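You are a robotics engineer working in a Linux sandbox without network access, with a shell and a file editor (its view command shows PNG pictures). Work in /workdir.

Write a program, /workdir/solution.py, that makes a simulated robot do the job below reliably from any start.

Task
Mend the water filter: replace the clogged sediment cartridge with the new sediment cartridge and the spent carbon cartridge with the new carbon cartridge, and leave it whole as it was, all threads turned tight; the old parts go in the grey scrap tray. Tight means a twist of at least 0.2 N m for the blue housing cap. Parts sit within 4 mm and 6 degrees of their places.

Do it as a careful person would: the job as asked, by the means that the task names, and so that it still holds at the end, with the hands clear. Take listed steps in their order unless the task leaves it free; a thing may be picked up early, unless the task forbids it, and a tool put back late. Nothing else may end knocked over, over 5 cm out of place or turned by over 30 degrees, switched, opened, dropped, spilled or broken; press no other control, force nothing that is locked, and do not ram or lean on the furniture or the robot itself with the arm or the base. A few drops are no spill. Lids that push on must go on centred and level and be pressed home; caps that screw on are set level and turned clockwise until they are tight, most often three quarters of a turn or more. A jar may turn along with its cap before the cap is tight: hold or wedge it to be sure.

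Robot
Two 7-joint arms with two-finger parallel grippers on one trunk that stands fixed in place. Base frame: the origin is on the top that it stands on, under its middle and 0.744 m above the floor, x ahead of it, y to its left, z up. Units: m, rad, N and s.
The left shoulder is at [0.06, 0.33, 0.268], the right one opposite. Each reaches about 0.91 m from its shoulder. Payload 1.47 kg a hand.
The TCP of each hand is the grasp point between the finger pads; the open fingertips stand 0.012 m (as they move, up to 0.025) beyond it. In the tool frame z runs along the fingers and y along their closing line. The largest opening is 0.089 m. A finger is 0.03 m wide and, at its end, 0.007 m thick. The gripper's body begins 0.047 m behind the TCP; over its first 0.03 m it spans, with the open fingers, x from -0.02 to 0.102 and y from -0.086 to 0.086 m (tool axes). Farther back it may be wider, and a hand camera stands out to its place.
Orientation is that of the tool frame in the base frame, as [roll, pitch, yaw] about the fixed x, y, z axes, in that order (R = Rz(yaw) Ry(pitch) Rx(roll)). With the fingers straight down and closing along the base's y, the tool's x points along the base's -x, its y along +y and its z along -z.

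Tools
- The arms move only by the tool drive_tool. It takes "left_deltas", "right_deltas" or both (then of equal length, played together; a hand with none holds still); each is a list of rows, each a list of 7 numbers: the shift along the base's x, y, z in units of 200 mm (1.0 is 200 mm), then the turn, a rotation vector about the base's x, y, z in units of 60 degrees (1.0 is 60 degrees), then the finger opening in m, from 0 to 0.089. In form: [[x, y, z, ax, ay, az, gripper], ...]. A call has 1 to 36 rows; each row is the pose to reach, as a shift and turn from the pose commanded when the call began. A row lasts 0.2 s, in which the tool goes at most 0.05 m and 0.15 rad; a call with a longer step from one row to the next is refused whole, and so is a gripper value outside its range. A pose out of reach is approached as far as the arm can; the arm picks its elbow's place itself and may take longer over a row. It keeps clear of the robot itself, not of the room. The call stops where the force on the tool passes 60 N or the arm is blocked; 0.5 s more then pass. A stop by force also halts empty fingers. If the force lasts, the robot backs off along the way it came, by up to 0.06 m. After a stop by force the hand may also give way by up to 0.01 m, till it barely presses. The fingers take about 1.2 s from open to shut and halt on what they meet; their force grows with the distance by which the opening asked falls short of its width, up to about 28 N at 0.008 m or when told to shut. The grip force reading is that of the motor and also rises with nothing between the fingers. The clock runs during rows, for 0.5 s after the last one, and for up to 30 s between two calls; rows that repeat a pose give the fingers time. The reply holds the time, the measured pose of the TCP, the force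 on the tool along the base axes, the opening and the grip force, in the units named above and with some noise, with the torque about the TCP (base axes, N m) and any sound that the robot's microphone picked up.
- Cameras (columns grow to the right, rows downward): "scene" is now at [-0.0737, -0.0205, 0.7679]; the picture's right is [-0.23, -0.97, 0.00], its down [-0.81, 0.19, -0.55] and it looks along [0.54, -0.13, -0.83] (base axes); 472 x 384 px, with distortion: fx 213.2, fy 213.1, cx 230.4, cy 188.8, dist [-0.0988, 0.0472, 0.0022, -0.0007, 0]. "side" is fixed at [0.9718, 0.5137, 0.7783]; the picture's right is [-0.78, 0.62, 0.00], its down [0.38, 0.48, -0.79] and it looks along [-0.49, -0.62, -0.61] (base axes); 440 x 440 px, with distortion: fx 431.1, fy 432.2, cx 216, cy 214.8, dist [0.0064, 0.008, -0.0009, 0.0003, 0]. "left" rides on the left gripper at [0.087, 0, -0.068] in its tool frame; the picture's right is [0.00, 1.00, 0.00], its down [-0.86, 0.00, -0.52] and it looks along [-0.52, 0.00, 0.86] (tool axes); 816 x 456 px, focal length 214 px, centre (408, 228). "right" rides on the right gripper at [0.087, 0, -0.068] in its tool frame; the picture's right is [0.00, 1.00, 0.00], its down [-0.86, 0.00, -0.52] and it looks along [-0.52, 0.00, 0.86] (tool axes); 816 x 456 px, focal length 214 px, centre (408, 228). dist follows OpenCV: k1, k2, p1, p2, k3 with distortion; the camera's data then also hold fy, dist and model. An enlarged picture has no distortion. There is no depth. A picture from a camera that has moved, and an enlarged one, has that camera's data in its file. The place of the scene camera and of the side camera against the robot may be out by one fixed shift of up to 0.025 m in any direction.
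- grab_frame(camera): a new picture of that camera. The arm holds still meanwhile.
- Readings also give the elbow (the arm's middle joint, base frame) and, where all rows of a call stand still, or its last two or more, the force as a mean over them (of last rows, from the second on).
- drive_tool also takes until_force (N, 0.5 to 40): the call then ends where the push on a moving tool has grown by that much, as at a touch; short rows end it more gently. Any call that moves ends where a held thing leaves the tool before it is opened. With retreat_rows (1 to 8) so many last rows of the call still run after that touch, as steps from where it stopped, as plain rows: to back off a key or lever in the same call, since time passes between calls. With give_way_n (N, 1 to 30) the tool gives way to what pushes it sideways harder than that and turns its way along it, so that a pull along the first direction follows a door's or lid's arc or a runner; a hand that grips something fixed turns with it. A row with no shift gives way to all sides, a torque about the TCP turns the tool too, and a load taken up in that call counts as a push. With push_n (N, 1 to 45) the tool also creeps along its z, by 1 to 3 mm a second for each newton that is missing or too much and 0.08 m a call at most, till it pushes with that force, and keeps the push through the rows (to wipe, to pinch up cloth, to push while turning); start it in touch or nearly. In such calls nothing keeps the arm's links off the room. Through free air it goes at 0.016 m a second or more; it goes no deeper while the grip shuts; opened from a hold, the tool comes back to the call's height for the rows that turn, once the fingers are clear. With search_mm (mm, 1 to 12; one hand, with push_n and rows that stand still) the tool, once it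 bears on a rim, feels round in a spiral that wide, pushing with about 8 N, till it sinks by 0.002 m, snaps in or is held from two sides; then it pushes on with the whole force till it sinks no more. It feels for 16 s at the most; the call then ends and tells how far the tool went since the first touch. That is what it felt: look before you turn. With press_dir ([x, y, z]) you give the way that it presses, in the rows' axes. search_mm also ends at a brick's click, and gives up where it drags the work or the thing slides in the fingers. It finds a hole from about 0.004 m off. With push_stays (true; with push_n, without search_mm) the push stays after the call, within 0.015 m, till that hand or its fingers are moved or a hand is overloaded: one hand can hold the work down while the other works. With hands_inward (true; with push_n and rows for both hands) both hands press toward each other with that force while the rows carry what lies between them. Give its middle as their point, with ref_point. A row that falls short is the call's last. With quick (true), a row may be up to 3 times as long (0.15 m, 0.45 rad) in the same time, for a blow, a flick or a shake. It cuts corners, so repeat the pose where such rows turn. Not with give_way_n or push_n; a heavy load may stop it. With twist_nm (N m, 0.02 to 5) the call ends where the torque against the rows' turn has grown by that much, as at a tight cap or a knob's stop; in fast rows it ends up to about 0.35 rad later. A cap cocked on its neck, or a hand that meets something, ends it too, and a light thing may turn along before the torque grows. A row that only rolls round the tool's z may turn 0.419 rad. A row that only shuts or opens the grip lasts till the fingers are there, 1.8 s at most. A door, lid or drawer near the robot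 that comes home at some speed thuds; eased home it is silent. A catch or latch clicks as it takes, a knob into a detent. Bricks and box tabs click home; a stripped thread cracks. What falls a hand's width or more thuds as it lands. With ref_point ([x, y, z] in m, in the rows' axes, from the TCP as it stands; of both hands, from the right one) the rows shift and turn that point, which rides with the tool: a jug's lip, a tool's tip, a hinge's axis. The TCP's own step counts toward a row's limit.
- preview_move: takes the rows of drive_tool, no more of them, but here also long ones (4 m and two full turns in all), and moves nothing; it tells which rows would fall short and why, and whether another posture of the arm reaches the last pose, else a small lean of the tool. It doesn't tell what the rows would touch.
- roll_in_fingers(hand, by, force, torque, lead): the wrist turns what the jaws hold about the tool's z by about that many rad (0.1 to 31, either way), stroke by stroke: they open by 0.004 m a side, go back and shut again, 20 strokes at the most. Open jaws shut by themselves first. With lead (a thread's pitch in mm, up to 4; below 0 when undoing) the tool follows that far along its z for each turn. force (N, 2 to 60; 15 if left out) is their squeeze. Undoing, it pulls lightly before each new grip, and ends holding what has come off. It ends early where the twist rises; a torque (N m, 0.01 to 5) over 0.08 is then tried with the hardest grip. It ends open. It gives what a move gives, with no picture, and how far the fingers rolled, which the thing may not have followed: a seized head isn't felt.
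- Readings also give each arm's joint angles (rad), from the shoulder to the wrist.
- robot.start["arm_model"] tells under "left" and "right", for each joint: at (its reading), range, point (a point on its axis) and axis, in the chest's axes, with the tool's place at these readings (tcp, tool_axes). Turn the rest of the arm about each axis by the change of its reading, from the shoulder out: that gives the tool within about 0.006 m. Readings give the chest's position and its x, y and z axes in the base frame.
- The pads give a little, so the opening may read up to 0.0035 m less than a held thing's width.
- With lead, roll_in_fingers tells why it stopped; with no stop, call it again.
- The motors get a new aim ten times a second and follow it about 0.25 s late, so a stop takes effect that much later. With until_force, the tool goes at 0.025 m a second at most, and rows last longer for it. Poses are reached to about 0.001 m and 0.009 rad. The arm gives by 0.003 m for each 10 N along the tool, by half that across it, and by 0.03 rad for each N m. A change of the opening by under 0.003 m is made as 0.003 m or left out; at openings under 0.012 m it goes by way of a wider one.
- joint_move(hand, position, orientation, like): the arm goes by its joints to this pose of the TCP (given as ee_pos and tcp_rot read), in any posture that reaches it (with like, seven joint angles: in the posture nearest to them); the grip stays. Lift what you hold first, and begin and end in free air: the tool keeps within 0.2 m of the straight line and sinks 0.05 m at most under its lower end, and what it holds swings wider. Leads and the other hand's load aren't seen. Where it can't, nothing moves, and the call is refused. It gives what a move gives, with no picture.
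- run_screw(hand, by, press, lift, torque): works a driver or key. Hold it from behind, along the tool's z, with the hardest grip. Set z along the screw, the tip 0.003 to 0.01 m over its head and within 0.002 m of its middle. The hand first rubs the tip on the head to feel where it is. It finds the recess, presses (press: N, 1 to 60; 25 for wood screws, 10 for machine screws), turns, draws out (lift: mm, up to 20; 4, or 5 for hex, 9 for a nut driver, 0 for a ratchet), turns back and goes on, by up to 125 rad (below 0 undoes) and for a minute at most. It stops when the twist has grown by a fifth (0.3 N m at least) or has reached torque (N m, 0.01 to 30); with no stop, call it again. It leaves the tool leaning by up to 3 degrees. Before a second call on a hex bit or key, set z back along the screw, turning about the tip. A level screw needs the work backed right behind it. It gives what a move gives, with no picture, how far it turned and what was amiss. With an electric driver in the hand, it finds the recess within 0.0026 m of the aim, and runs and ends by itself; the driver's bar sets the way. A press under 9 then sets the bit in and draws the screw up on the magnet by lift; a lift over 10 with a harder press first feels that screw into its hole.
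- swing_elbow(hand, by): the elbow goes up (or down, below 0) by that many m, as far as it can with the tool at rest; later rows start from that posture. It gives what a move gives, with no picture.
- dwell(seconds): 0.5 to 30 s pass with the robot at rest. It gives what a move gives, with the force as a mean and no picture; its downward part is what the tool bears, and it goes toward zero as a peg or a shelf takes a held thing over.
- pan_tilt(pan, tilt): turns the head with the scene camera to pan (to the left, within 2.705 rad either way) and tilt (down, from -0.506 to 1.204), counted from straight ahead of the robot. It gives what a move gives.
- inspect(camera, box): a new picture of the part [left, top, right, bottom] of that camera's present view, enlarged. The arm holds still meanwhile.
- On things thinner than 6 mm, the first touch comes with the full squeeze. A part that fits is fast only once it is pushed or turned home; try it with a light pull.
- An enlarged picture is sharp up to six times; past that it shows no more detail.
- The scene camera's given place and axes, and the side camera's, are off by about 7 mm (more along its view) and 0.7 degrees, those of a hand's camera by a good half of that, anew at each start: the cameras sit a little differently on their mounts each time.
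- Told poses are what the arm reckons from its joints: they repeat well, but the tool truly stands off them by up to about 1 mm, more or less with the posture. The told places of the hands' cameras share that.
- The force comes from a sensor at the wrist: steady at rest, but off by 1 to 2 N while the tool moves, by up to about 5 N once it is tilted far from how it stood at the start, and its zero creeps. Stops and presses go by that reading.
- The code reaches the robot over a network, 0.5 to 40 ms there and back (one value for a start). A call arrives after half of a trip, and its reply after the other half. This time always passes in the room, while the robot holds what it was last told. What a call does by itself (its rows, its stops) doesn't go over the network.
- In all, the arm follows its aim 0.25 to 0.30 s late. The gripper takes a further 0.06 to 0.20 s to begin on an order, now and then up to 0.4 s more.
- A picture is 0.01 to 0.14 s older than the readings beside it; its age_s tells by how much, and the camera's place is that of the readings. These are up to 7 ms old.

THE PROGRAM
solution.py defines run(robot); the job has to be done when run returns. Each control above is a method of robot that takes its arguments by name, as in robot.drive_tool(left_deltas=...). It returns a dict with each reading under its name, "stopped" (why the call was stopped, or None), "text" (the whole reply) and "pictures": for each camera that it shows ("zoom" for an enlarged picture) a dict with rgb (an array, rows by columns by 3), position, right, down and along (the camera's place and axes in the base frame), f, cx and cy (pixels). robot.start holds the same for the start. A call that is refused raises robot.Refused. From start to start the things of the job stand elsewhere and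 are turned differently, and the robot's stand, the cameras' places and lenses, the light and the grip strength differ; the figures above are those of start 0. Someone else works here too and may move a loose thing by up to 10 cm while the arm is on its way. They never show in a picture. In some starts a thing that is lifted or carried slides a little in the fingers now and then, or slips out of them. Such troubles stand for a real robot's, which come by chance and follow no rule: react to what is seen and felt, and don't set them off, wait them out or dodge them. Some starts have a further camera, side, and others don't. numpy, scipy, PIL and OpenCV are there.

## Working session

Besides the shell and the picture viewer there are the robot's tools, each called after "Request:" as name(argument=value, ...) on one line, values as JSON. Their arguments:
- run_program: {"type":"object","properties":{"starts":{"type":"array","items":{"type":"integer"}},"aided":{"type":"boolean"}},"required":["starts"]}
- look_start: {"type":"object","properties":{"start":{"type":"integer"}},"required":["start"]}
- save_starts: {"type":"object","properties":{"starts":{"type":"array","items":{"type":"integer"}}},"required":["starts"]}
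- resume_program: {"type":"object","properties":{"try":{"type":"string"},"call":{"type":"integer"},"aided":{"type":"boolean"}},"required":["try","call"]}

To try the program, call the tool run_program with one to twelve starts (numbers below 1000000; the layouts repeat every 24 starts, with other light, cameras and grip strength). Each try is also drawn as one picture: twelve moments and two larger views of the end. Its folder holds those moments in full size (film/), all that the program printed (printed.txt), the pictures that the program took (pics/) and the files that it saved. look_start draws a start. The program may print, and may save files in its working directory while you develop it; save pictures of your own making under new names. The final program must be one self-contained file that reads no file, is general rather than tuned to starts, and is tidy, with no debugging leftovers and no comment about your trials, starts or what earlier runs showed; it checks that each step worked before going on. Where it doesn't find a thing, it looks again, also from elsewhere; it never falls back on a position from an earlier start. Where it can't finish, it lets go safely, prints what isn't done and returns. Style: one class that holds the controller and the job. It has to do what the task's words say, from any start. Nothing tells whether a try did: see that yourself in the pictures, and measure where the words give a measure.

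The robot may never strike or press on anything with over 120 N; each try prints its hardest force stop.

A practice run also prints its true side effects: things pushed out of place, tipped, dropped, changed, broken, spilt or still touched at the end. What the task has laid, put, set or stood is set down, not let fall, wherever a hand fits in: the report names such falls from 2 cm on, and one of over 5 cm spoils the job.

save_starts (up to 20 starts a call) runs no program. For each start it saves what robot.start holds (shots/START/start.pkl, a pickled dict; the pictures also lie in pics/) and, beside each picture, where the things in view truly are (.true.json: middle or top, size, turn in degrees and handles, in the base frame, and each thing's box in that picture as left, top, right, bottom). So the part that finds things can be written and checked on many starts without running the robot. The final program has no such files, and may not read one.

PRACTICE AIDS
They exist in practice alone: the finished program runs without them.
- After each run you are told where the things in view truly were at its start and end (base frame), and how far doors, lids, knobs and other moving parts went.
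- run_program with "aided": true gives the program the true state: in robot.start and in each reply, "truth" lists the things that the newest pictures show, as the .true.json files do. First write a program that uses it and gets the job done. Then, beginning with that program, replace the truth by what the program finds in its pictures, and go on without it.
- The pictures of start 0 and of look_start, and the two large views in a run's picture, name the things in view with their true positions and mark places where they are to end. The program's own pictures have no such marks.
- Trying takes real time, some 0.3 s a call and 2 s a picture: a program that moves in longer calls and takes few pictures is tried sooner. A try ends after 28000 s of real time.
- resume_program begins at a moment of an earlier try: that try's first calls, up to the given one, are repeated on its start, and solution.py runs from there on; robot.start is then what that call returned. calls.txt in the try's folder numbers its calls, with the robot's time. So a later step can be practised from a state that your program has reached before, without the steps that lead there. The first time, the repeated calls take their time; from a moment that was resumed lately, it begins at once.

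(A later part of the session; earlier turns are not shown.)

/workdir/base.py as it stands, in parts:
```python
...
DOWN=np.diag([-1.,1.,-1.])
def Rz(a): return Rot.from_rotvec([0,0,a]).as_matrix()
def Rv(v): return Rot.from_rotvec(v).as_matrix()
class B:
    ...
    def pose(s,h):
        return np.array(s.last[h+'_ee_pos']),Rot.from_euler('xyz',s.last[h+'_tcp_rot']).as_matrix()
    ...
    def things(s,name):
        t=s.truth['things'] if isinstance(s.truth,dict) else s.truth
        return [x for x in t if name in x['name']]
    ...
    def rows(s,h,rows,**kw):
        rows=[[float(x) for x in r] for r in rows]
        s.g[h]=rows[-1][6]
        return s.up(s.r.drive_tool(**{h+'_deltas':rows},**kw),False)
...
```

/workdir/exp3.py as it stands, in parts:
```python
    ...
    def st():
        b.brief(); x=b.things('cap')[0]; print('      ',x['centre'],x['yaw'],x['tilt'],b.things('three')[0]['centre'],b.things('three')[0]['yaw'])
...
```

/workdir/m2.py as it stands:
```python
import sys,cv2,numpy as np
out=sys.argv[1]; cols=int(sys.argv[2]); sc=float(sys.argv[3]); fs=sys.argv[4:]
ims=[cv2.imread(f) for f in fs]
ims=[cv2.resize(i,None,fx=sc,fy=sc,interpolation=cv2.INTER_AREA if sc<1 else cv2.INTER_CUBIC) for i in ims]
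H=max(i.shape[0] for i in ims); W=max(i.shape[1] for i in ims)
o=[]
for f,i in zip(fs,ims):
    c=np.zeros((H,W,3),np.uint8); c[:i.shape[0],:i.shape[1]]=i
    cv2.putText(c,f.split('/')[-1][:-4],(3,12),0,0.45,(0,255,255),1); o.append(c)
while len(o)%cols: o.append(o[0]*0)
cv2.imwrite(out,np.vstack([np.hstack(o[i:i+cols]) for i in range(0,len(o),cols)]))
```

View /workdir/v/a.png

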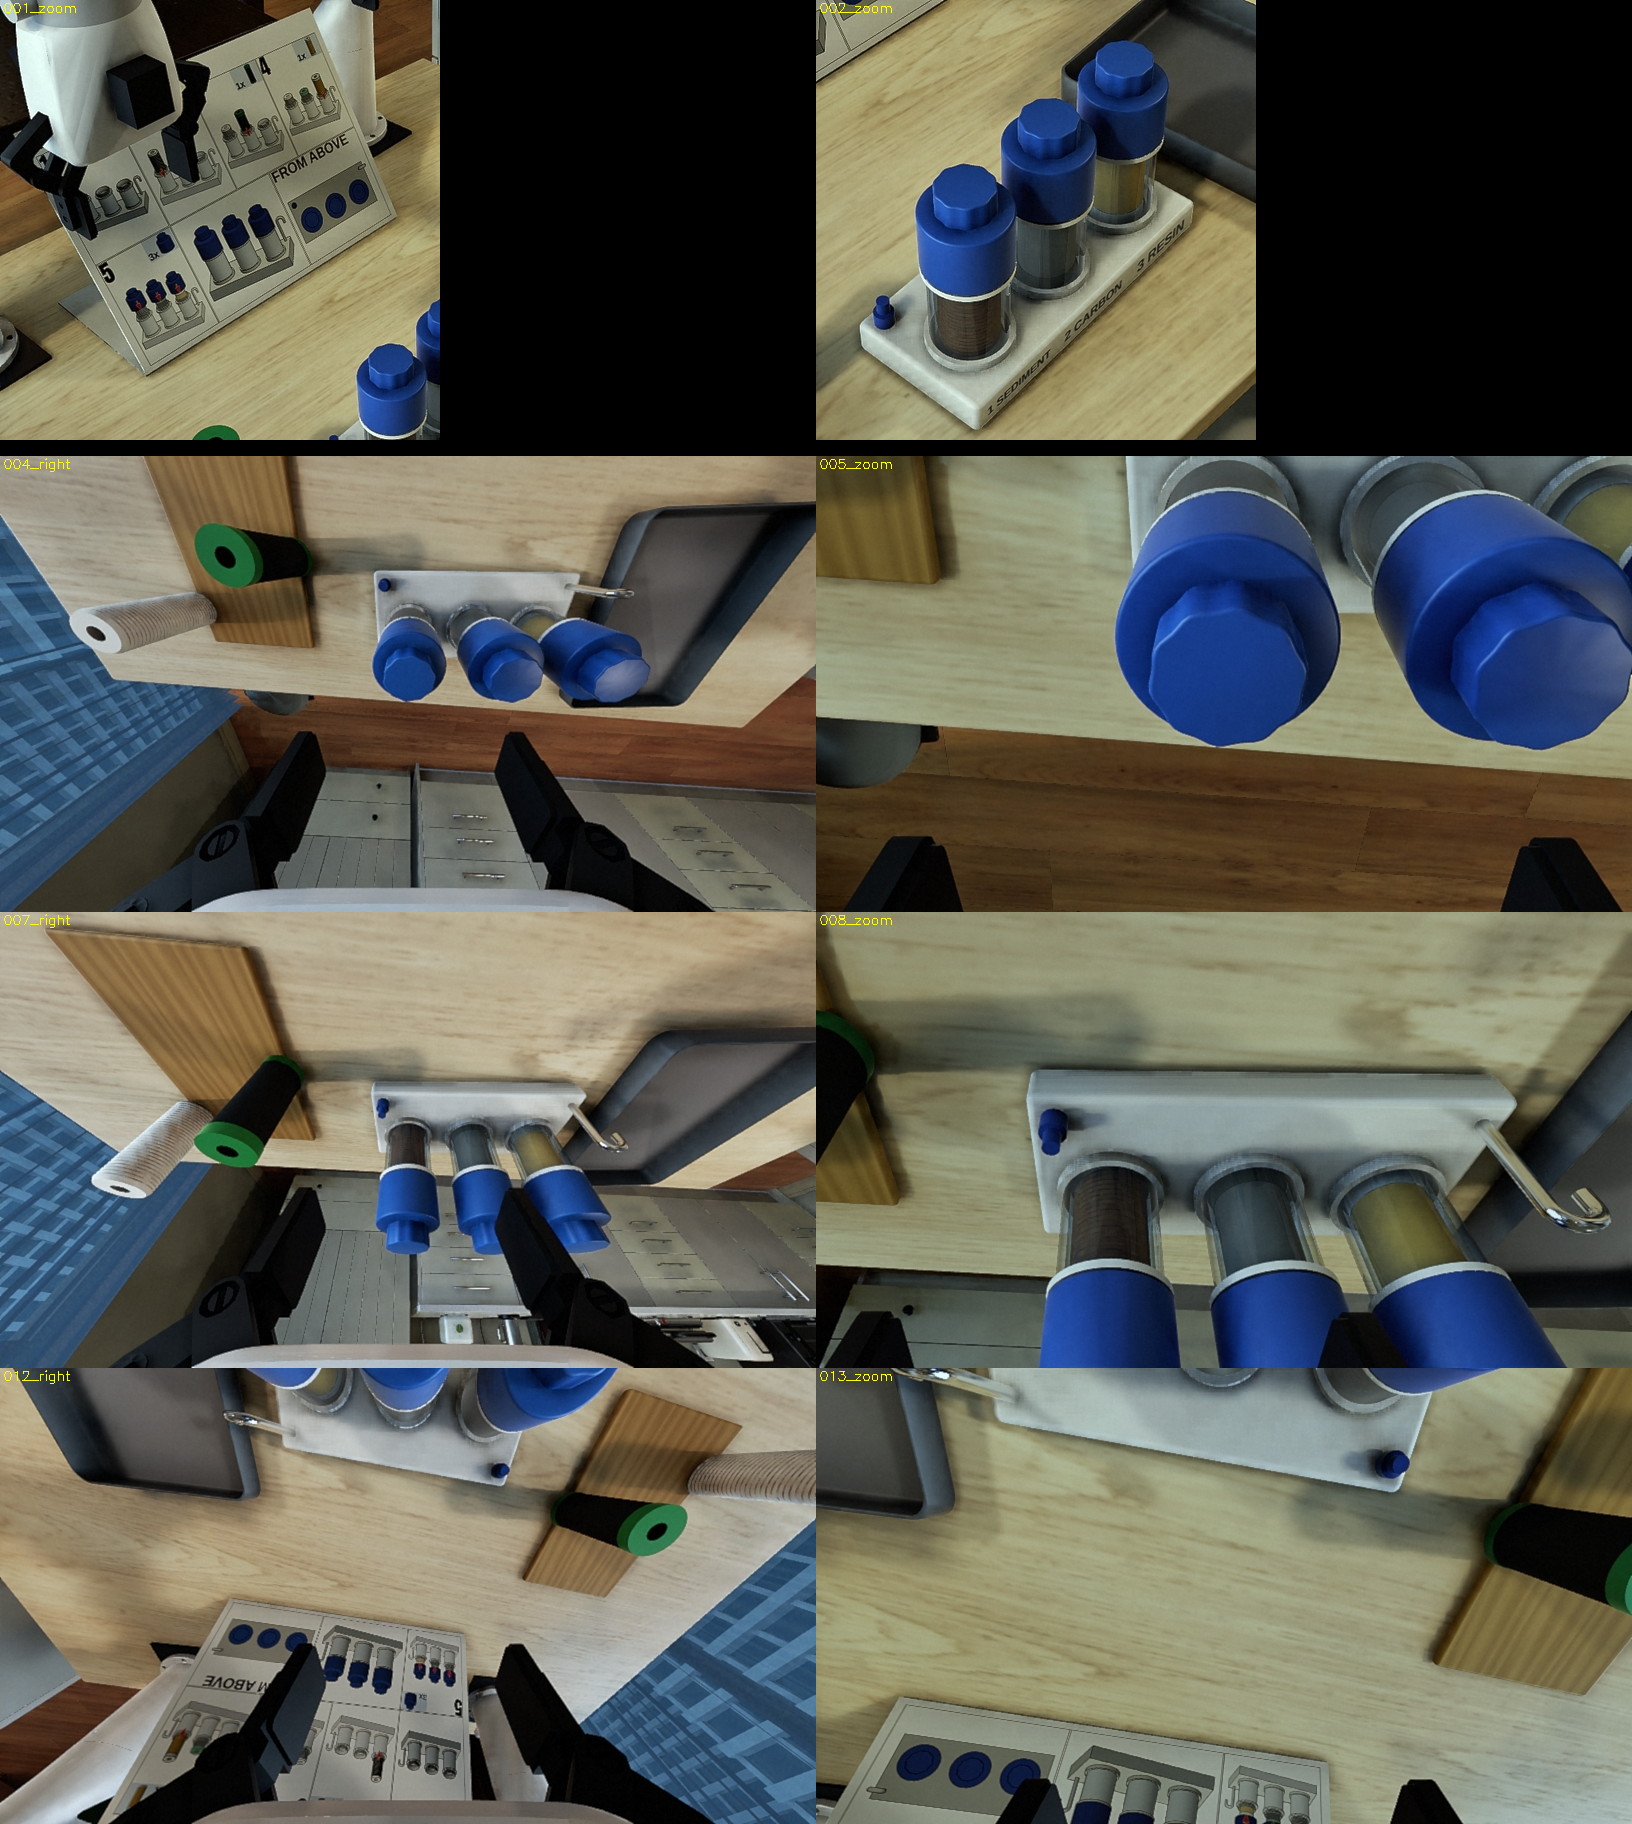

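Request:
save_starts(starts=[24,25,26,27,34,39,40,47,48,49,50,51,58,63,64,71])

```text
shots/24: start.pkl, pics/000_scene.true.json, pics/000_right.true.json, pics/000_left.true.json, pics/000_side.true.json
shots/25: start.pkl, pics/000_scene.true.json, pics/000_right.true.json, pics/000_left.true.json, pics/000_side.true.json
shots/26: start.pkl, pics/000_scene.true.json, pics/000_right.true.json, pics/000_left.true.json, pics/000_side.true.json
shots/27: start.pkl, pics/000_scene.true.json, pics/000_right.true.json, pics/000_left.true.json, pics/000_side.true.json
shots/34: start.pkl, pics/000_scene.true.json, pics/000_right.true.json, pics/000_left.true.json, pics/000_side.true.json
shots/39: start.pkl, pics/000_scene.true.json, pics/000_right.true.json, pics/000_left.true.json, pics/000_side.true.json
shots/40: start.pkl, pics/000_scene.true.json, pics/000_right.true.json, pics/000_left.true.json, pics/000_side.true.json
shots/47: start.pkl, pics/000_scene.true.json, pics/000_right.true.json, pics/000_left.true.json, pics/000_side.true.json
shots/48: start.pkl, pics/000_scene.true.json, pics/000_right.true.json, pics/000_left.true.json, pics/000_side.true.json
shots/49: start.pkl, pics/000_scene.true.json, pics/000_right.true.json, pics/000_left.true.json, pics/000_side.true.json
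shots/50: start.pkl, pics/000_scene.true.json, pics/000_right.true.json, pics/000_left.true.json, pics/000_side.true.json
shots/51: start.pkl, pics/000_scene.true.json, pics/000_right.true.json, pics/000_left.true.json, pics/000_side.true.json
shots/58: start.pkl, pics/000_scene.true.json, pics/000_right.true.json, pics/000_left.true.json, pics/000_side.true.json
shots/63: start.pkl, pics/000_scene.true.json, pics/000_right.true.json, pics/000_left.true.json, pics/000_side.true.json
shots/64: start.pkl, pics/000_scene.true.json, pics/000_right.true.json, pics/000_left.true.json, pics/000_side.true.json
shots/71: start.pkl, pics/000_scene.true.json, pics/000_right.true.json, pics/000_left.true.json, pics/000_side.true.json
```

```bash
cd /workdir; python3 m2.py v/c.png 3 0.7 $(ls runs/005_start22/pics/*.png | grep -v 000_); python3 - <<'E'
import json,pickle
for s in [0,24,48,1,25,49,2,26,50,3,27,51,10,34,58,39,63,16,40,64,23,47,71]:
    d=f'shots/{s}'; st=pickle.load(open(d+'/start.pkl','rb'))
    t=json.load(open(d+'/pics/000_scene.true.json'))['things']
    g=lambda n:[x for x in t if n in x['name']]
    f=g('three')[0]
    print(s,len(st['pictures']),f['centre'],f['yaw'],f['size'][0],[(x['centre'],x['yaw'],x['tilt']) for x in g('new')],[x['yaw'] for x in g('cap')],g('filter scrap')[0]['top'])
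E
```

```text
0 4 [0.454, -0.224, 0.057] 2.0 0.271 [([0.141, -0.199, 0.066], 45.0, 0), ([0.182, -0.122, 0.066], 56.0, 0)] [2.0, 2.0, 2.0] [0.763, -0.177, 0.0]
24 4 [0.454, -0.224, 0.057] 1.0 0.271 [([0.141, -0.199, 0.066], 45.0, 0), ([0.182, -0.122, 0.066], 56.0, 0)] [1.0, 1.0, 1.0] [0.763, -0.177, 0.0]
48 4 [0.454, -0.224, 0.057] 2.0 0.271 [([0.141, -0.199, 0.066], 45.0, 0), ([0.182, -0.122, 0.066], 56.0, 0)] [2.0, 2.0, 2.0] [0.763, -0.177, 0.0]
1 4 [0.557, 0.001, 0.057] 104.0 0.298 [([0.454, -0.44, 0.014], -7.0, 90), ([0.564, -0.341, 0.067], 157.0, 0)] [-123.0, -19.0, 104.0] [0.535, 0.349, -0.006]
25 4 [0.557, 0.001, 0.057] 104.0 0.298 [([0.455, -0.438, 0.015], -7.0, 90), ([0.564, -0.341, 0.067], 157.0, 0)] [-123.0, -19.0, 104.0] [0.535, 0.349, -0.006]
49 4 [0.557, 0.001, 0.057] 104.0 0.298 [([0.449, -0.451, 0.015], -9.0, 90), ([0.564, -0.341, 0.067], 157.0, 0)] [-123.0, -19.0, 104.0] [0.535, 0.349, -0.006]
2 4 [0.616, 0.029, 0.057] 85.0 0.277 [([0.591, -0.412, 0.017], 1.0, 90), ([0.592, -0.155, 0.034], 173.0, 72)] [85.0, 166.0, 85.0] [0.545, 0.332, -0.001]
26 4 [0.616, 0.029, 0.057] 85.0 0.277 [([0.592, -0.423, 0.017], 1.0, 90), ([0.595, -0.156, 0.034], 173.0, 72)] [85.0, 166.0, 85.0] [0.545, 0.332, -0.001]
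50 4 [0.616, 0.029, 0.057] 85.0 0.277 [([0.591, -0.415, 0.017], 1.0, 90), ([0.595, -0.157, 0.034], 172.0, 72)] [85.0, 166.0, 85.0] [0.545, 0.332, -0.001]
3 4 [0.584, -0.052, 0.061] 80.0 0.292 [([0.575, -0.228, 0.063], 85.0, 21), ([0.645, -0.399, 0.07], 145.0, 0)] [80.0, -85.0, 80.0] [0.508, 0.239, -0.001]
27 4 [0.584, -0.052, 0.061] 80.0 0.292 [([0.575, -0.229, 0.063], 85.0, 21), ([0.645, -0.399, 0.07], 145.0, 0)] [80.0, -85.0, 80.0] [0.508, 0.238, -0.001]
51 4 [0.584, -0.052, 0.061] 80.0 0.292 [([0.575, -0.228, 0.063], 85.0, 20), ([0.645, -0.399, 0.07], 145.0, 0)] [80.0, -85.0, 80.0] [0.508, 0.238, -0.001]
10 4 [0.612, -0.057, 0.063] 112.0 0.281 [([0.433, -0.393, 0.062], -124.0, 0), ([0.653, -0.23, 0.047], -143.0, 61)] [-130.0, 168.0, 112.0] [0.496, 0.222, 0.003]
34 4 [0.612, -0.057, 0.063] 112.0 0.281 [([0.433, -0.393, 0.062], -124.0, 0), ([0.644, -0.233, 0.045], 175.0, 65)] [-130.0, 168.0, 112.0] [0.496, 0.222, 0.003]
58 4 [0.612, -0.057, 0.063] 112.0 0.281 [([0.428, -0.396, 0.062], -122.0, 0), ([0.655, -0.254, 0.037], 166.0, 74)] [-130.0, 168.0, 112.0] [0.496, 0.223, 0.003]
39 4 [0.51, -0.217, 0.056] 32.0 0.282 [([0.066, -0.23, 0.015], 91.0, 90), ([0.257, -0.269, 0.065], -41.0, 0)] [32.0, 32.0, 32.0] [0.817, -0.143, -0.004]
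63 4 [0.51, -0.217, 0.056] 32.0 0.282 [([0.045, -0.231, 0.015], 91.0, 90), ([0.257, -0.269, 0.065], -41.0, 0)] [32.0, 32.0, 32.0] [0.817, -0.143, -0.004]
16 4 [0.478, -0.252, 0.062] 7.0 0.277 [([0.085, -0.177, 0.022], -92.0, 90), ([0.172, -0.263, 0.07], 133.0, 0)] [7.0, 7.0, 7.0] [0.795, -0.173, 0.004]
40 4 [0.478, -0.252, 0.062] 7.0 0.277 [([0.076, -0.177, 0.022], -92.0, 90), ([0.172, -0.263, 0.07], 133.0, 0)] [7.0, 7.0, 7.0] [0.795, -0.173, 0.004]
64 4 [0.478, -0.252, 0.062] 7.0 0.277 [([0.073, -0.177, 0.022], -92.0, 90), ([0.172, -0.263, 0.07], 133.0, 0)] [7.0, 7.0, 7.0] [0.795, -0.173, 0.004]
23 4 [0.543, -0.211, 0.058] -14.0 0.285 [([0.073, -0.222, 0.018], 87.0, 90), ([0.218, -0.291, 0.067], -19.0, 0)] [-179.0, -14.0, -14.0] [0.835, -0.157, -0.002]
47 4 [0.543, -0.211, 0.058] -14.0 0.285 [([0.068, -0.212, 0.017], 90.0, 90), ([0.218, -0.291, 0.067], -19.0, 0)] [-179.0, -14.0, -14.0] [0.835, -0.157, -0.002]
71 4 [0.543, -0.211, 0.058] -14.0 0.285 [([0.08, -0.191, 0.018], -94.0, 90), ([0.218, -0.291, 0.067], -19.0, 0)] [-179.0, -14.0, -14.0] [0.835, -0.157, -0.002]
```

View /workdir/v/c.png

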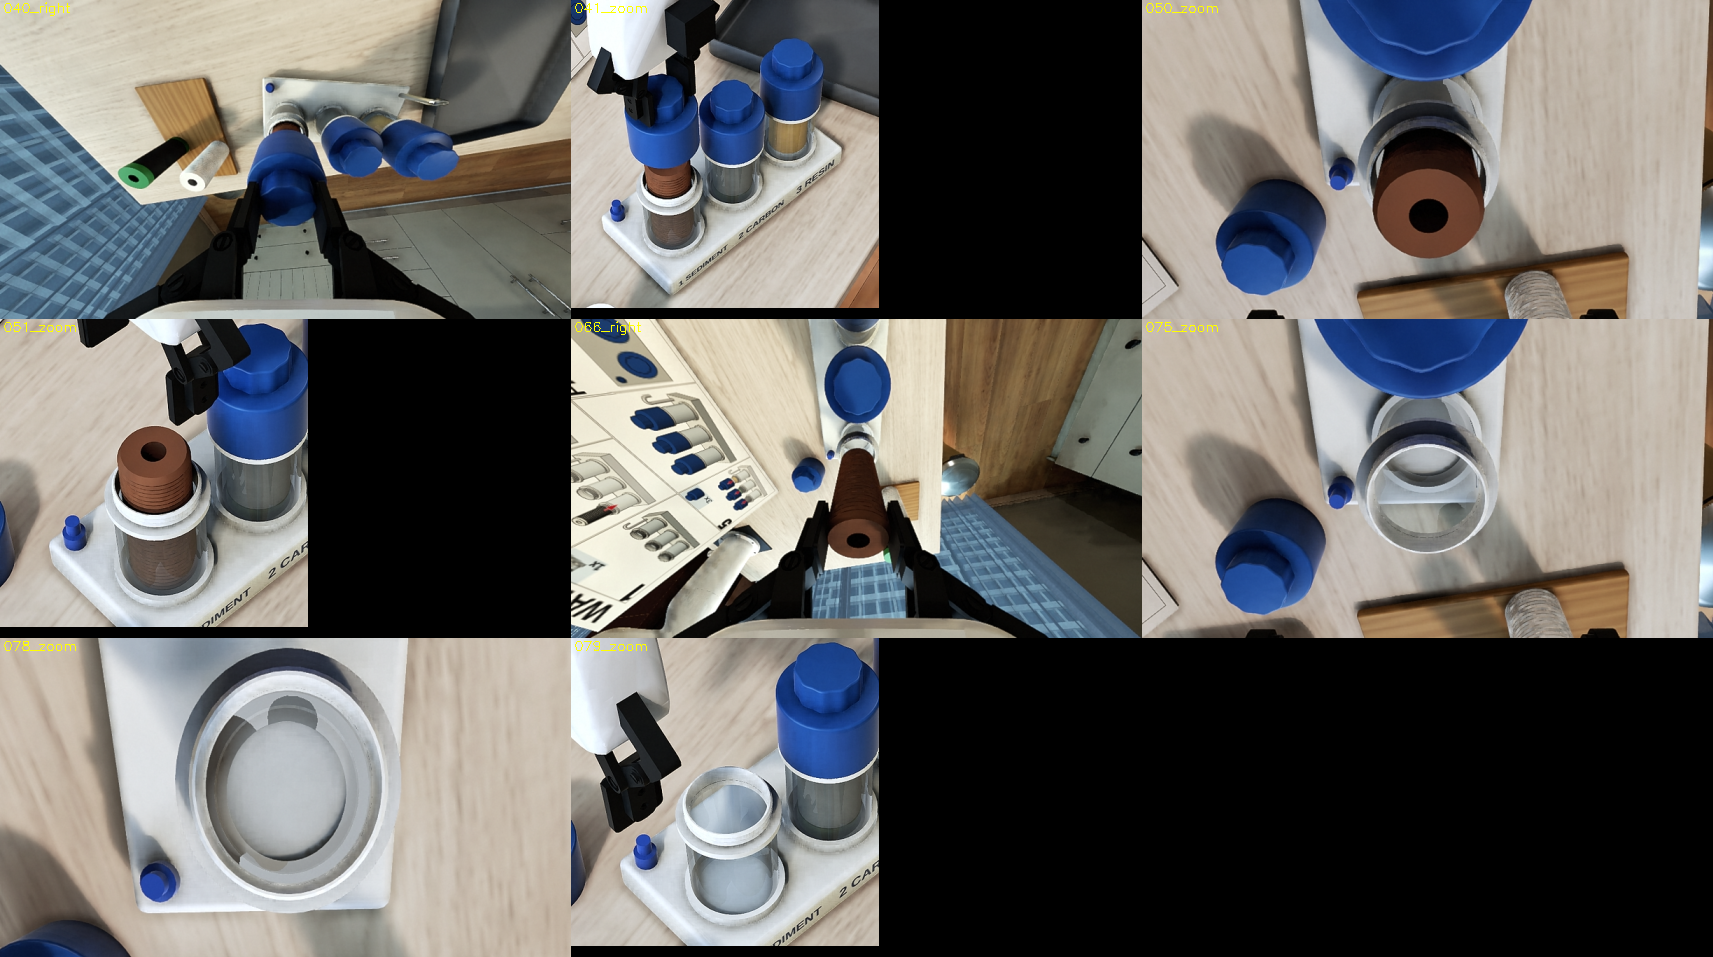

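```bash
cd /workdir
cat >> base.py <<'E'
SH={'left':np.array([0.06,0.33,0.268]),'right':np.array([0.06,-0.33,0.268])}
OUT=np.diag([1.,-1.,-1.])
def to_polar(h,p,R):
    d=p-SH[h]; az=np.arctan2(d[1],d[0]); L=Rz(-az)@R
    ax=np.cross([0,0,-1],L[:,2]); n=np.linalg.norm(ax)
    t=ax/max(n,1e-9)*np.arctan2(n,-L[2,2])
    x=Rv(-t)@L[:,0]
    return np.array([az,np.hypot(d[0],d[1]),p[2],t[0],t[1],np.arctan2(x[1],x[0])])
def from_polar(h,c):
    return np.array([SH[h][0]+c[1]*np.cos(c[0]),SH[h][1]+c[1]*np.sin(c[0]),c[2]]),Rz(c[0])@Rv([c[3],c[4],0])@Rz(c[5])@OUT
def polar_poses(h,a,b,v=0.045,w=0.135):
    P=[from_polar(h,a+(b-a)*t) for t in np.linspace(0,1,21)]
    n=max(max(np.linalg.norm(P[i+1][0]-P[i][0])/v,Rot.from_matrix(P[i+1][1]@P[i][1].T).magnitude()/w) for i in range(20))*20
    n=max(1,int(np.ceil(n)))
    return [from_polar(h,a+(b-a)*t) for t in np.linspace(0,1,n+1)[1:]]
def mkrows(b,h,poses):
    p0,R0=b.pose(h)
    return [[float(x) for x in list((p-p0)/0.2)+list(Rot.from_matrix(R@R0.T).as_rotvec()/(np.pi/3))+[b.g[h]]] for p,R in poses]
def pmove(b,h,c):
    P=polar_poses(h,to_polar(h,*b.pose(h)),np.array(c,float))
    for i in range(0,len(P),22):
        b.rows(h,mkrows(b,h,P[i:i+22]))
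        if b.last['stopped']: print('STOP',b.last['stopped'])
    print(h,np.round(c,2),'err',np.round(b.pose(h)[0]-P[-1][0],3),'t',b.last['time_s'],'q',b.last[h+'_joint angles'],'elb',b.last[h+'_elbow'])
E
cat > exp4.py <<'E'
def run(robot):
    b=B(robot)
    print(b.last['left_joint angles'],b.last['right_joint angles'],[to_polar(h,*b.pose(h)).round(2) for h in SH])
    pmove(b,'right',[-1.2,0.3,0.36,0,0,0]); pmove(b,'left',[1.2,0.3,0.36,0,0,0])
    robot.grab_frame(camera='scene')
    pmove(b,'right',[0.1,0.5,0.38,0,0,0]); robot.grab_frame(camera='right')
    pmove(b,'right',[0.1,0.5,0.38,0,0,2.4]);pmove(b,'right',[0.1,0.5,0.38,0,0,-2.4])
    pmove(b,'right',[0.1,0.5,0.38,0,0,0]);
    def pv(h,c):
        a=to_polar(h,*b.pose(h)); P=polar_poses(h,a,np.array(c,float),0.1,0.4)
        t=time.time(); r=robot.preview_move(**{h+'_deltas':mkrows(b,h,P)}); print('PV',np.round(c,2),len(P),{k:v for k,v in r.items() if k not in('text','truth','pictures')},round(time.time()-t,1))
    for c in ([0.1,0.68,0.27,0,0,0],[0.1,0.66,0.27,0,0,0],[0.2,0.8,0.2,0,-0.6,0],[0.2,0.85,0.2,0,-0.8,0],[0.5,0.16,0.2,0,0,0],[0.5,0.2,0.13,0,0,0],[0.5,0.13,0.13,0,0.5,0],[0.5,0.13,0.13,0,0,0]): pv('right',c)
    pmove(b,'right',[-1.57,0.4,0.36,0,0,0]); robot.grab_frame(camera='right')
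    pmove(b,'left',[-1.2,0.45,0.38,0,0,1.0]); robot.grab_frame(camera='left'); robot.grab_frame(camera='side')
    k=np.array(b.things('new sed')[0]['centre']); print(b.things('new'))
    for x in (0.066,0.045):
      for lean in (0,0.5,0.8):
        for roll in (0,0.3):
            R=Rv([-roll,0,0])@Rv([0,lean,0])@DOWN
            p=np.array([x+0.045,-0.231,0.017])-R[:,2]*0.012
            c=to_polar('left',p,R); print(x,lean,roll); pv('left',c)
E
cat base.py exp4.py > solution.py
```

```text
(no output)
```

Request:
run_program(starts=[39], aided=true)

```text
start 39: the program ran to its end; ended at 42 s after 36 calls; force stops 0; side effects: none; picture: runs/007_start39/film.png
truly, at the start (base frame, m): three stage water filter middle [0.51, -0.217, 0.056], turned 32.0 degrees; new sediment cartridge middle [0.066, -0.23, 0.015], turned 91.0 degrees; new carbon cartridge middle [0.257, -0.269, 0.065], turned -41.0 degrees; resin cartridge middle [0.586, -0.184, 0.087], turned 32.0 degrees; blue housing cap middle [0.437, -0.278, 0.142], turned 32.0 degrees; blue housing cap middle [0.512, -0.231, 0.142], turned 32.0 degrees; blue housing cap middle [0.586, -0.184, 0.142], turned 32.0 degrees; clogged sediment cartridge middle [0.437, -0.278, 0.087], turned 32.0 degrees; spent carbon cartridge middle [0.512, -0.231, 0.087], turned 32.0 degrees; filter scrap top [0.817, -0.143, -0.004], turned 11.0 degrees; water filter leaflet middle [0.496, 0.209, 0.125], turned 12.0 degrees; cartridge board middle [0.201, -0.215, -0.003], turned 0.0 degrees
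truly, at the end (base frame, m): three stage water filter middle [0.51, -0.217, 0.056], turned 32.0 degrees; new sediment cartridge middle [0.066, -0.23, 0.015], turned 91.0 degrees; new carbon cartridge middle [0.257, -0.269, 0.065], turned -41.0 degrees; resin cartridge middle [0.586, -0.184, 0.087], turned 32.0 degrees; blue housing cap middle [0.437, -0.278, 0.142], turned 32.0 degrees; blue housing cap middle [0.512, -0.231, 0.142], turned 32.0 degrees; blue housing cap middle [0.586, -0.184, 0.142], turned 32.0 degrees; clogged sediment cartridge middle [0.437, -0.278, 0.087], turned 32.0 degrees; spent carbon cartridge middle [0.512, -0.231, 0.087], turned 32.0 degrees; filter scrap top [0.817, -0.143, -0.004], turned 11.0 degrees; cartridge board middle [0.201, -0.215, -0.003], turned 0.0 degrees
 by 0.045 m and 0.332 rad; no clear posture reaches the last pose from here)'} 0.3
0.066 0.5 0.3
PV [-1.47  0.56  0.03 -0.53 -0.22 -1.75] 8 {'stopped': None, 'left hand would fall short': 'row 5, 6, 7, 8 (row 5: the arm would meet the other arm; short by 0.043 m and 0.349 rad; no clear posture reaches the last pose from here; it does with the tool turned by [-0.454, 0.07, 0.244] rad about the base axes)'} 0.3
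0.066 0.8 0
PV [-1.46  0.56  0.03 -0.8   0.08 -1.68] 8 {'stopped': None, 'left hand would fall short': 'row 5, 6, 7, 8 (row 5: the arm would meet the other arm; short by 0.03 m and 0.227 rad; no clear posture reaches the last pose from here)'} 0.3
0.066 0.8 0.3
PV [-1.46  0.56  0.02 -0.83 -0.15 -1.8 ] 8 {'stopped': None, 'left hand would fall short': 'row 5, 6, 7, 8 (row 5: the arm would meet the other arm; short by 0.027 m and 0.227 rad; no clear posture reaches the last pose from here; it does with the tool turned by [-0.367, 0.105, 0.367] rad about the base axes)'} 0.3
0.045 0 0
PV [-1.52  0.56  0.03  0.    0.   -1.62] 8 {'stopped': None, 'left hand would fall short': 'row 4, 5, 6, 7, 8 (row 4: the arm would meet the other arm; short by 0.023 m and 0.175 rad; no clear posture reaches the last pose from here)'} 0.3
0.045 0 0.3
PV [-1.52  0.56  0.03 -0.02 -0.3  -1.62] 8 {'stopped': None, 'left hand would fall short': 'row 4, 5, 6, 7, 8 (row 4: the arm would meet the other arm; short by 0.021 m and 0.157 rad; no clear posture reaches the last pose from here)'} 0.3
0.045 0.5 0
PV [-1.51  0.56  0.03 -0.5   0.03 -1.63] 8 {'stopped': None, 'left hand would fall short': 'row 4, 5, 6, 7, 8 (row 4: the arm would meet the other arm; short by 0.005 m and 0.035 rad; no clear posture reaches the last pose from here)'} 0.3
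0.045 0.5 0.3
PV [-1.51  0.56  0.03 -0.52 -0.24 -1.71] 8 {'stopped': None, 'left hand would fall short': 'row 4, 5, 6, 7, 8 (row 4: the arm would meet the other arm; short by 0.004 m and 0.035 rad; no clear posture reaches the last pose from here)'} 0.3
0.045 0.8 0
PV [-1.5   0.56  0.03 -0.8   0.05 -1.64] 8 {'stopped': None, 'left hand would fall short': 'row 5, 6, 7, 8 (row 5: the arm would meet the other arm; short by 0.042 m and 0.332 rad; no clear posture reaches the last pose from here)'} 0.3
0.045 0.8 0.3
PV [-1.5   0.56  0.02 -0.82 -0.18 -1.77] 8 {'stopped': None, 'left hand would fall short': 'row 5, 6, 7, 8 (row 5: the arm would meet the other arm; short by 0.042 m and 0.332 rad; no clear posture reaches the last pose from here)'} 0.3
```

```bash
cd /workdir; head -26 runs/007_start39/printed.txt | sed "s/'stopped': None, //; s/hand would fall short//" | cut -c1-260; python3 m2.py v/c.png 2 1 $(ls runs/007_start39/pics/*.png | grep -v -e 000_ | sed 2d)
```

```text
[0.433, 0.122, 0.236, 1.433, -0.03, 1.59, -2.477] [-0.906, -0.888, 0.515, 2.25, 0.393, 1.698, 2.632] [array([-0.65,  0.5 ,  0.39, -0.  , -0.  , -2.5 ]), array([-0.  ,  0.27,  0.36, -0.  , -0.  , -3.14])]
right [-1.2   0.3   0.36  0.    0.    0.  ] err [-0.  0. -0.] t 3.6 q [-0.602, -0.665, -0.398, 2.187, -0.236, 1.581, 0.274] elb [-0.0691, -0.2661, 0.529]
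left [1.2  0.3  0.36 0.   0.   0.  ] err [ 0.001 -0.     0.   ] t 11.3 q [-0.735, -0.641, -0.311, 2.196, -0.182, 1.557, 0.22] elb [-0.0512, 0.251, 0.5328]
right [0.1  0.5  0.38 0.   0.   0.  ] err [-0. -0.  0.] t 14.9 q [0.037, 0.098, 0.072, 1.489, -0.014, 1.559, 0.009] elb [0.1399, -0.3231, 0.555]
right [0.1  0.5  0.38 0.   0.   2.4 ] err [-0.    -0.001  0.001] t 19.1 q [-0.049, 0.101, 0.162, 1.484, -0.017, 1.562, -2.389] elb [0.142, -0.3261, 0.554]
right [ 0.1   0.5   0.38  0.    0.   -2.4 ] err [-0. -0. -0.] t 27.4 q [0.124, 0.093, -0.026, 1.496, 0.003, 1.552, 2.4] elb [0.139, -0.3221, 0.5552]
right [0.1  0.5  0.38 0.   0.   0.  ] err [-0.  0.  0.] t 31.6 q [0.042, 0.091, 0.063, 1.496, -0.003, 1.55, 0.002] elb [0.139, -0.3228, 0.5548]
PV [0.1  0.68 0.27 0.   0.   0.  ] 3 {'right ': 'row 3 (row 3: the arm is stretched; short by 0.008 m and 0.0 rad; no clear posture reaches the last pose from here; it does with the tool turned by [0.017, -0.262, 0.0] rad about the base axes)'} 0.1
PV [0.1  0.66 0.27 0.   0.   0.  ] 2 {'every row is in reach': ''} 0.1
PV [ 0.2  0.8  0.2  0.  -0.6  0. ] 4 {'every row is in reach': ''} 0.1
PV [ 0.2   0.85  0.2   0.   -0.8   0.  ] 5 {'every row is in reach': ''} 0.1
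PV [0.5  0.16 0.2  0.   0.   0.  ] 5 {'every row is in reach': ''} 0.1
PV [0.5  0.2  0.13 0.   0.   0.  ] 5 {'every row is in reach': ''} 0.1
PV [0.5  0.13 0.13 0.   0.5  0.  ] 5 {'every row is in reach': ''} 0.1
PV [0.5  0.13 0.13 0.   0.   0.  ] 5 {'every row is in reach': ''} 0.2
right [-1.57  0.4   0.36  0.    0.    0.  ] err [-0.001  0.001  0.   ] t 36.1 q [-0.754, -0.349, -0.663, 1.927, -0.218, 1.497, 0.202] elb [-0.007, -0.3121, 0.5579]
left [-1.2   0.45  0.38  0.    0.    1.  ] err [ 0. -0.  0.] t 42.0 q [0.211, -0.136, 0.908, 1.693, 0.106, 1.534, 0.915] elb [0.0439, 0.2911, 0.5629]
[{'name': 'new sediment cartridge', 'centre': [0.066, -0.23, 0.015], 'size': [0.046, 0.046, 0.125], 'yaw': 91.0, 'tilt': 90, 'foot_top_z': [-0.012, 0.042]}, {'name': 'new carbon cartridge', 'centre': [0.257, -0.269, 0.065], 'size': [0.046, 0.046, 0.125], 'yaw'
0.066 0 0
PV [-1.48  0.56  0.03  0.    0.   -1.66] 8 {'left ': 'row 4, 5, 6, 7, 8 (row 4: the arm would meet the other arm; short by 0.014 m and 0.105 rad; no clear posture reaches the last pose from here)'} 0.3
0.066 0 0.3
PV [-1.48  0.56  0.03 -0.03 -0.3  -1.66] 8 {'left ': 'row 4, 5, 6, 7, 8 (row 4: the arm would meet the other arm; short by 0.013 m and 0.105 rad; no clear posture reaches the last pose from here)'} 0.3
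0.066 0.5 0
PV [-1.47  0.56  0.03 -0.5   0.05 -1.67] 8 {'left ': 'row 5, 6, 7, 8 (row 5: the arm would meet the other arm; short by 0.045 m and 0.332 rad; no clear posture reaches the last pose from here)'} 0.3
0.066 0.5 0.3
PV [-1.47  0.56  0.03 -0.53 -0.22 -1.75] 8 {'left ': 'row 5, 6, 7, 8 (row 5: the arm would meet the other arm; short by 0.043 m and 0.349 rad; no clear posture reaches the last pose from here; it does with the tool turned by [-0.454, 0.07, 0.244] rad about the
```

View /workdir/v/c.png

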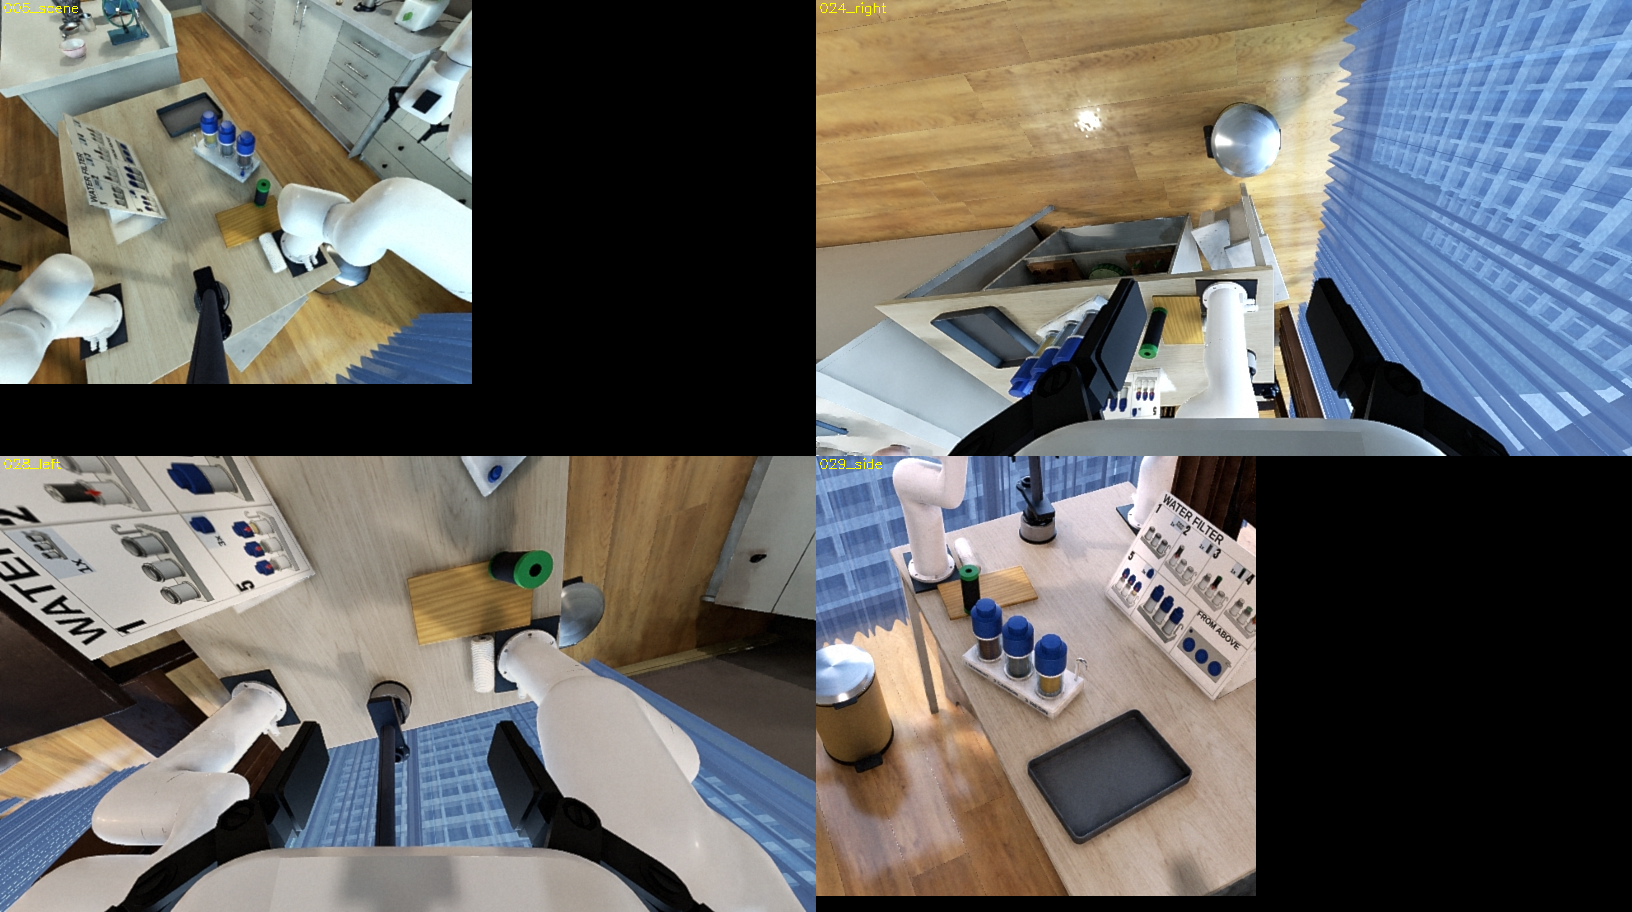

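```bash
cd /workdir; cat > exp5.py <<'E'
import re
def run(robot):
    b=B(robot)
    pmove(b,'right',[-1.2,0.3,0.36,0,0,0]); pmove(b,'left',[1.2,0.3,0.36,0,0,0])
    def pv(h,p,R,back=0.12):
        a=to_polar(h,*b.pose(h)); pre=p-R[:,2]*back+np.array([0,0.03,0.03])
        P=polar_poses(h,a,to_polar(h,pre,R),0.1,0.4)+[(p,R)]
        r=robot.preview_move(**{h+'_deltas':mkrows(b,h,P)})
        m=r.get(h+' hand would fall short')
        if m is None: return ' ok  '
        first=int(re.match(r'row (\d+)',m).group(1)); sh=float(re.search(r'short by (\S+) m',m).group(1))
        msgs.add(re.search(r': (.*?);',m).group(1))
        return ('%3d'%(sh*1000) if first==len(P) else 'way')+('x' if 'no clear' in m else 'p')+' '
    msgs=set()
    def probe(h):
        for x,y in ((0.066,-0.231),(0.045,-0.231),(0.068,-0.212),(0.075,-0.19)):
            for roll in (0,0.17,0.35):
                o=''
                for lean in (0.3,0.6,0.8,1.0,1.2):
                    R=Rv([-roll,0,0])@Rv([0,lean,0])@DOWN
                    p=np.array([x+0.0625-0.015,y,0.017])-R[:,2]*0.012
                    o+=pv(h,p,R)
                print(h,x,y,roll,o)
        for x in (0.045,0.08):
            o=''
            for lean in (0.3,0.6,0.9):
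                for yaw in (np.pi/2,-np.pi/2,0,np.pi):
                    R=Rv([-lean,0,0])@Rz(yaw)@OUT
                    p=np.array([x,-0.245,0.04])-R[:,2]*0.025
                    g=b.g[h]; b.g[h]=0.0
                    o+=pv(h,p,R); b.g[h]=g
                o+='|'
            print(h,'rake',x,o)
    b.g['right']=b.g['left']=0.058
    pmove(b,'right',[0.6,0.3,0.3,0,0.5,1.8]); probe('right')
    pmove(b,'right',[0.0,0.45,0.36,0,0,0])
    pmove(b,'right',[-0.6,0.45,0.36,0,0,0])
    pmove(b,'left',[-1.2,0.4,0.36,0,0,-1.5]); probe('left')
    print(msgs)
E
cat base.py exp5.py > solution.py
```

```text
(no output)
```

Request:
run_program(starts=[39], aided=true)

```text
start 39: the program ran to its end; ended at 35 s after 177 calls; force stops 0; side effects: none; picture: runs/008_start39/film.png
truly, at the start (base frame, m): three stage water filter middle [0.51, -0.217, 0.056], turned 32.0 degrees; new sediment cartridge middle [0.066, -0.23, 0.015], turned 91.0 degrees; new carbon cartridge middle [0.257, -0.269, 0.065], turned -41.0 degrees; resin cartridge middle [0.586, -0.184, 0.087], turned 32.0 degrees; blue housing cap middle [0.437, -0.278, 0.142], turned 32.0 degrees; blue housing cap middle [0.512, -0.231, 0.142], turned 32.0 degrees; blue housing cap middle [0.586, -0.184, 0.142], turned 32.0 degrees; clogged sediment cartridge middle [0.437, -0.278, 0.087], turned 32.0 degrees; spent carbon cartridge middle [0.512, -0.231, 0.087], turned 32.0 degrees; filter scrap top [0.817, -0.143, -0.004], turned 11.0 degrees; water filter leaflet middle [0.496, 0.209, 0.125], turned 12.0 degrees; cartridge board middle [0.201, -0.215, -0.003], turned 0.0 degrees
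truly, at the end (base frame, m): three stage water filter middle [0.51, -0.217, 0.056], turned 32.0 degrees; new sediment cartridge middle [0.066, -0.23, 0.015], turned 91.0 degrees; new carbon cartridge middle [0.257, -0.269, 0.065], turned -41.0 degrees; resin cartridge middle [0.586, -0.184, 0.087], turned 32.0 degrees; blue housing cap middle [0.437, -0.278, 0.142], turned 32.0 degrees; blue housing cap middle [0.512, -0.231, 0.142], turned 32.0 degrees; blue housing cap middle [0.586, -0.184, 0.142], turned 32.0 degrees; clogged sediment cartridge middle [0.437, -0.278, 0.087], turned 32.0 degrees; spent carbon cartridge middle [0.512, -0.231, 0.087], turned 32.0 degrees; filter scrap top [0.817, -0.143, -0.004], turned 11.0 degrees; cartridge board middle [0.201, -0.215, -0.003], turned 0.0 degrees
 0.    0.    0.  ] err [-0.  0.  0.] t 3.6 q [-0.604, -0.665, -0.393, 2.187, -0.241, 1.583, 0.278] elb [-0.0691, -0.2661, 0.529]
left [1.2  0.3  0.36 0.   0.   0.  ] err [-0.    -0.001 -0.001] t 11.5 q [-0.735, -0.641, -0.312, 2.196, -0.183, 1.562, 0.209] elb [-0.051, 0.2519, 0.5329]
right [0.6 0.3 0.3 0.  0.5 1.8] err [-0.001 -0.     0.   ] t 18.0 q [0.545, -0.182, 0.049, 2.011, 0.007, 1.806, -1.81] elb [0.0569, -0.329, 0.5661]
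right 0.066 -0.231 0  30x  ok   ok   ok   ok  
right 0.066 -0.231 0.17  15x   6p  ok   ok   ok  
right 0.066 -0.231 0.35   4x  ok   ok   ok   ok  
right 0.045 -0.231 0  72x  34x  29x  25x  21x 
right 0.045 -0.231 0.17  34x  25x  22x  19x  19x 
right 0.045 -0.231 0.35  19x  16x  15x  15x  15x 
right 0.068 -0.212 0   6x  ok   ok   ok   ok  
right 0.068 -0.212 0.17  ok   ok   ok   ok   ok  
right 0.068 -0.212 0.35  ok   ok   ok   ok   ok  
right 0.075 -0.19 0  ok   ok   ok   ok   ok  
right 0.075 -0.19 0.17  ok   ok   ok   ok   ok  
right 0.075 -0.19 0.35  ok   ok   ok   ok   ok  
right rake 0.045   7x 129x  74x  76x | ok   23x  23x  23x | ok   ok    6x wayx |
right rake 0.08   4x 138x  73x  77x | ok   13x  20x  20x | ok   ok    4x   4x |
right [0.   0.45 0.36 0.   0.   0.  ] err [ 0.001 -0.001 -0.   ] t 23.6 q [0.143, -0.093, -0.138, 1.766, -0.009, 1.464, 0.012] elb [0.086, -0.3342, 0.5648]
right [-0.6   0.45  0.36  0.    0.    0.  ] err [-0.001  0.     0.   ] t 25.5 q [-0.148, -0.105, -0.419, 1.768, -0.047, 1.468, 0.04] elb [0.0728, -0.3541, 0.5639]
left [-1.2   0.4   0.36  0.    0.   -1.5 ] err [-0.  0.  0.] t 33.4 q [0.66, -0.297, 0.454, 1.932, 0.122, 1.478, -1.611] elb [0.014, 0.3369, 0.5622]
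left 0.066 -0.231 0 wayx  ok   ok   ok   ok  
left 0.066 -0.231 0.17  10x  ok   ok   ok   ok  
left 0.066 -0.231 0.35  ok   ok   ok   ok   ok  
left 0.045 -0.231 0 wayx 122x  29x  25x  21x 
left 0.045 -0.231 0.17  28x  24x  22x  19x  19x 
left 0.045 -0.231 0.35  17x  16x  15x  15x  15x 
left 0.068 -0.212 0 wayx  ok   ok   ok   ok  
left 0.068 -0.212 0.17  ok   ok   ok   ok   ok  
left 0.068 -0.212 0.35  ok   ok   ok   ok   ok  
left 0.075 -0.19 0  ok   ok   ok   ok   ok  
left 0.075 -0.19 0.17  ok   ok   ok   ok   ok  
left 0.075 -0.19 0.35  ok   ok   ok   ok   ok  
left rake 0.045 wayx wayx wayx wayx | ok  135x  21x  21x | 30p  ok    5x wayx |
left rake 0.08 wayx wayx wayx wayx |wayp 137x  19x  19x |wayp  ok   ok   ok  |
{"the arm would meet the robot's body", 'the arm would meet the other arm', 'joint 7 at its end (1 is at the shoulder)'}
```

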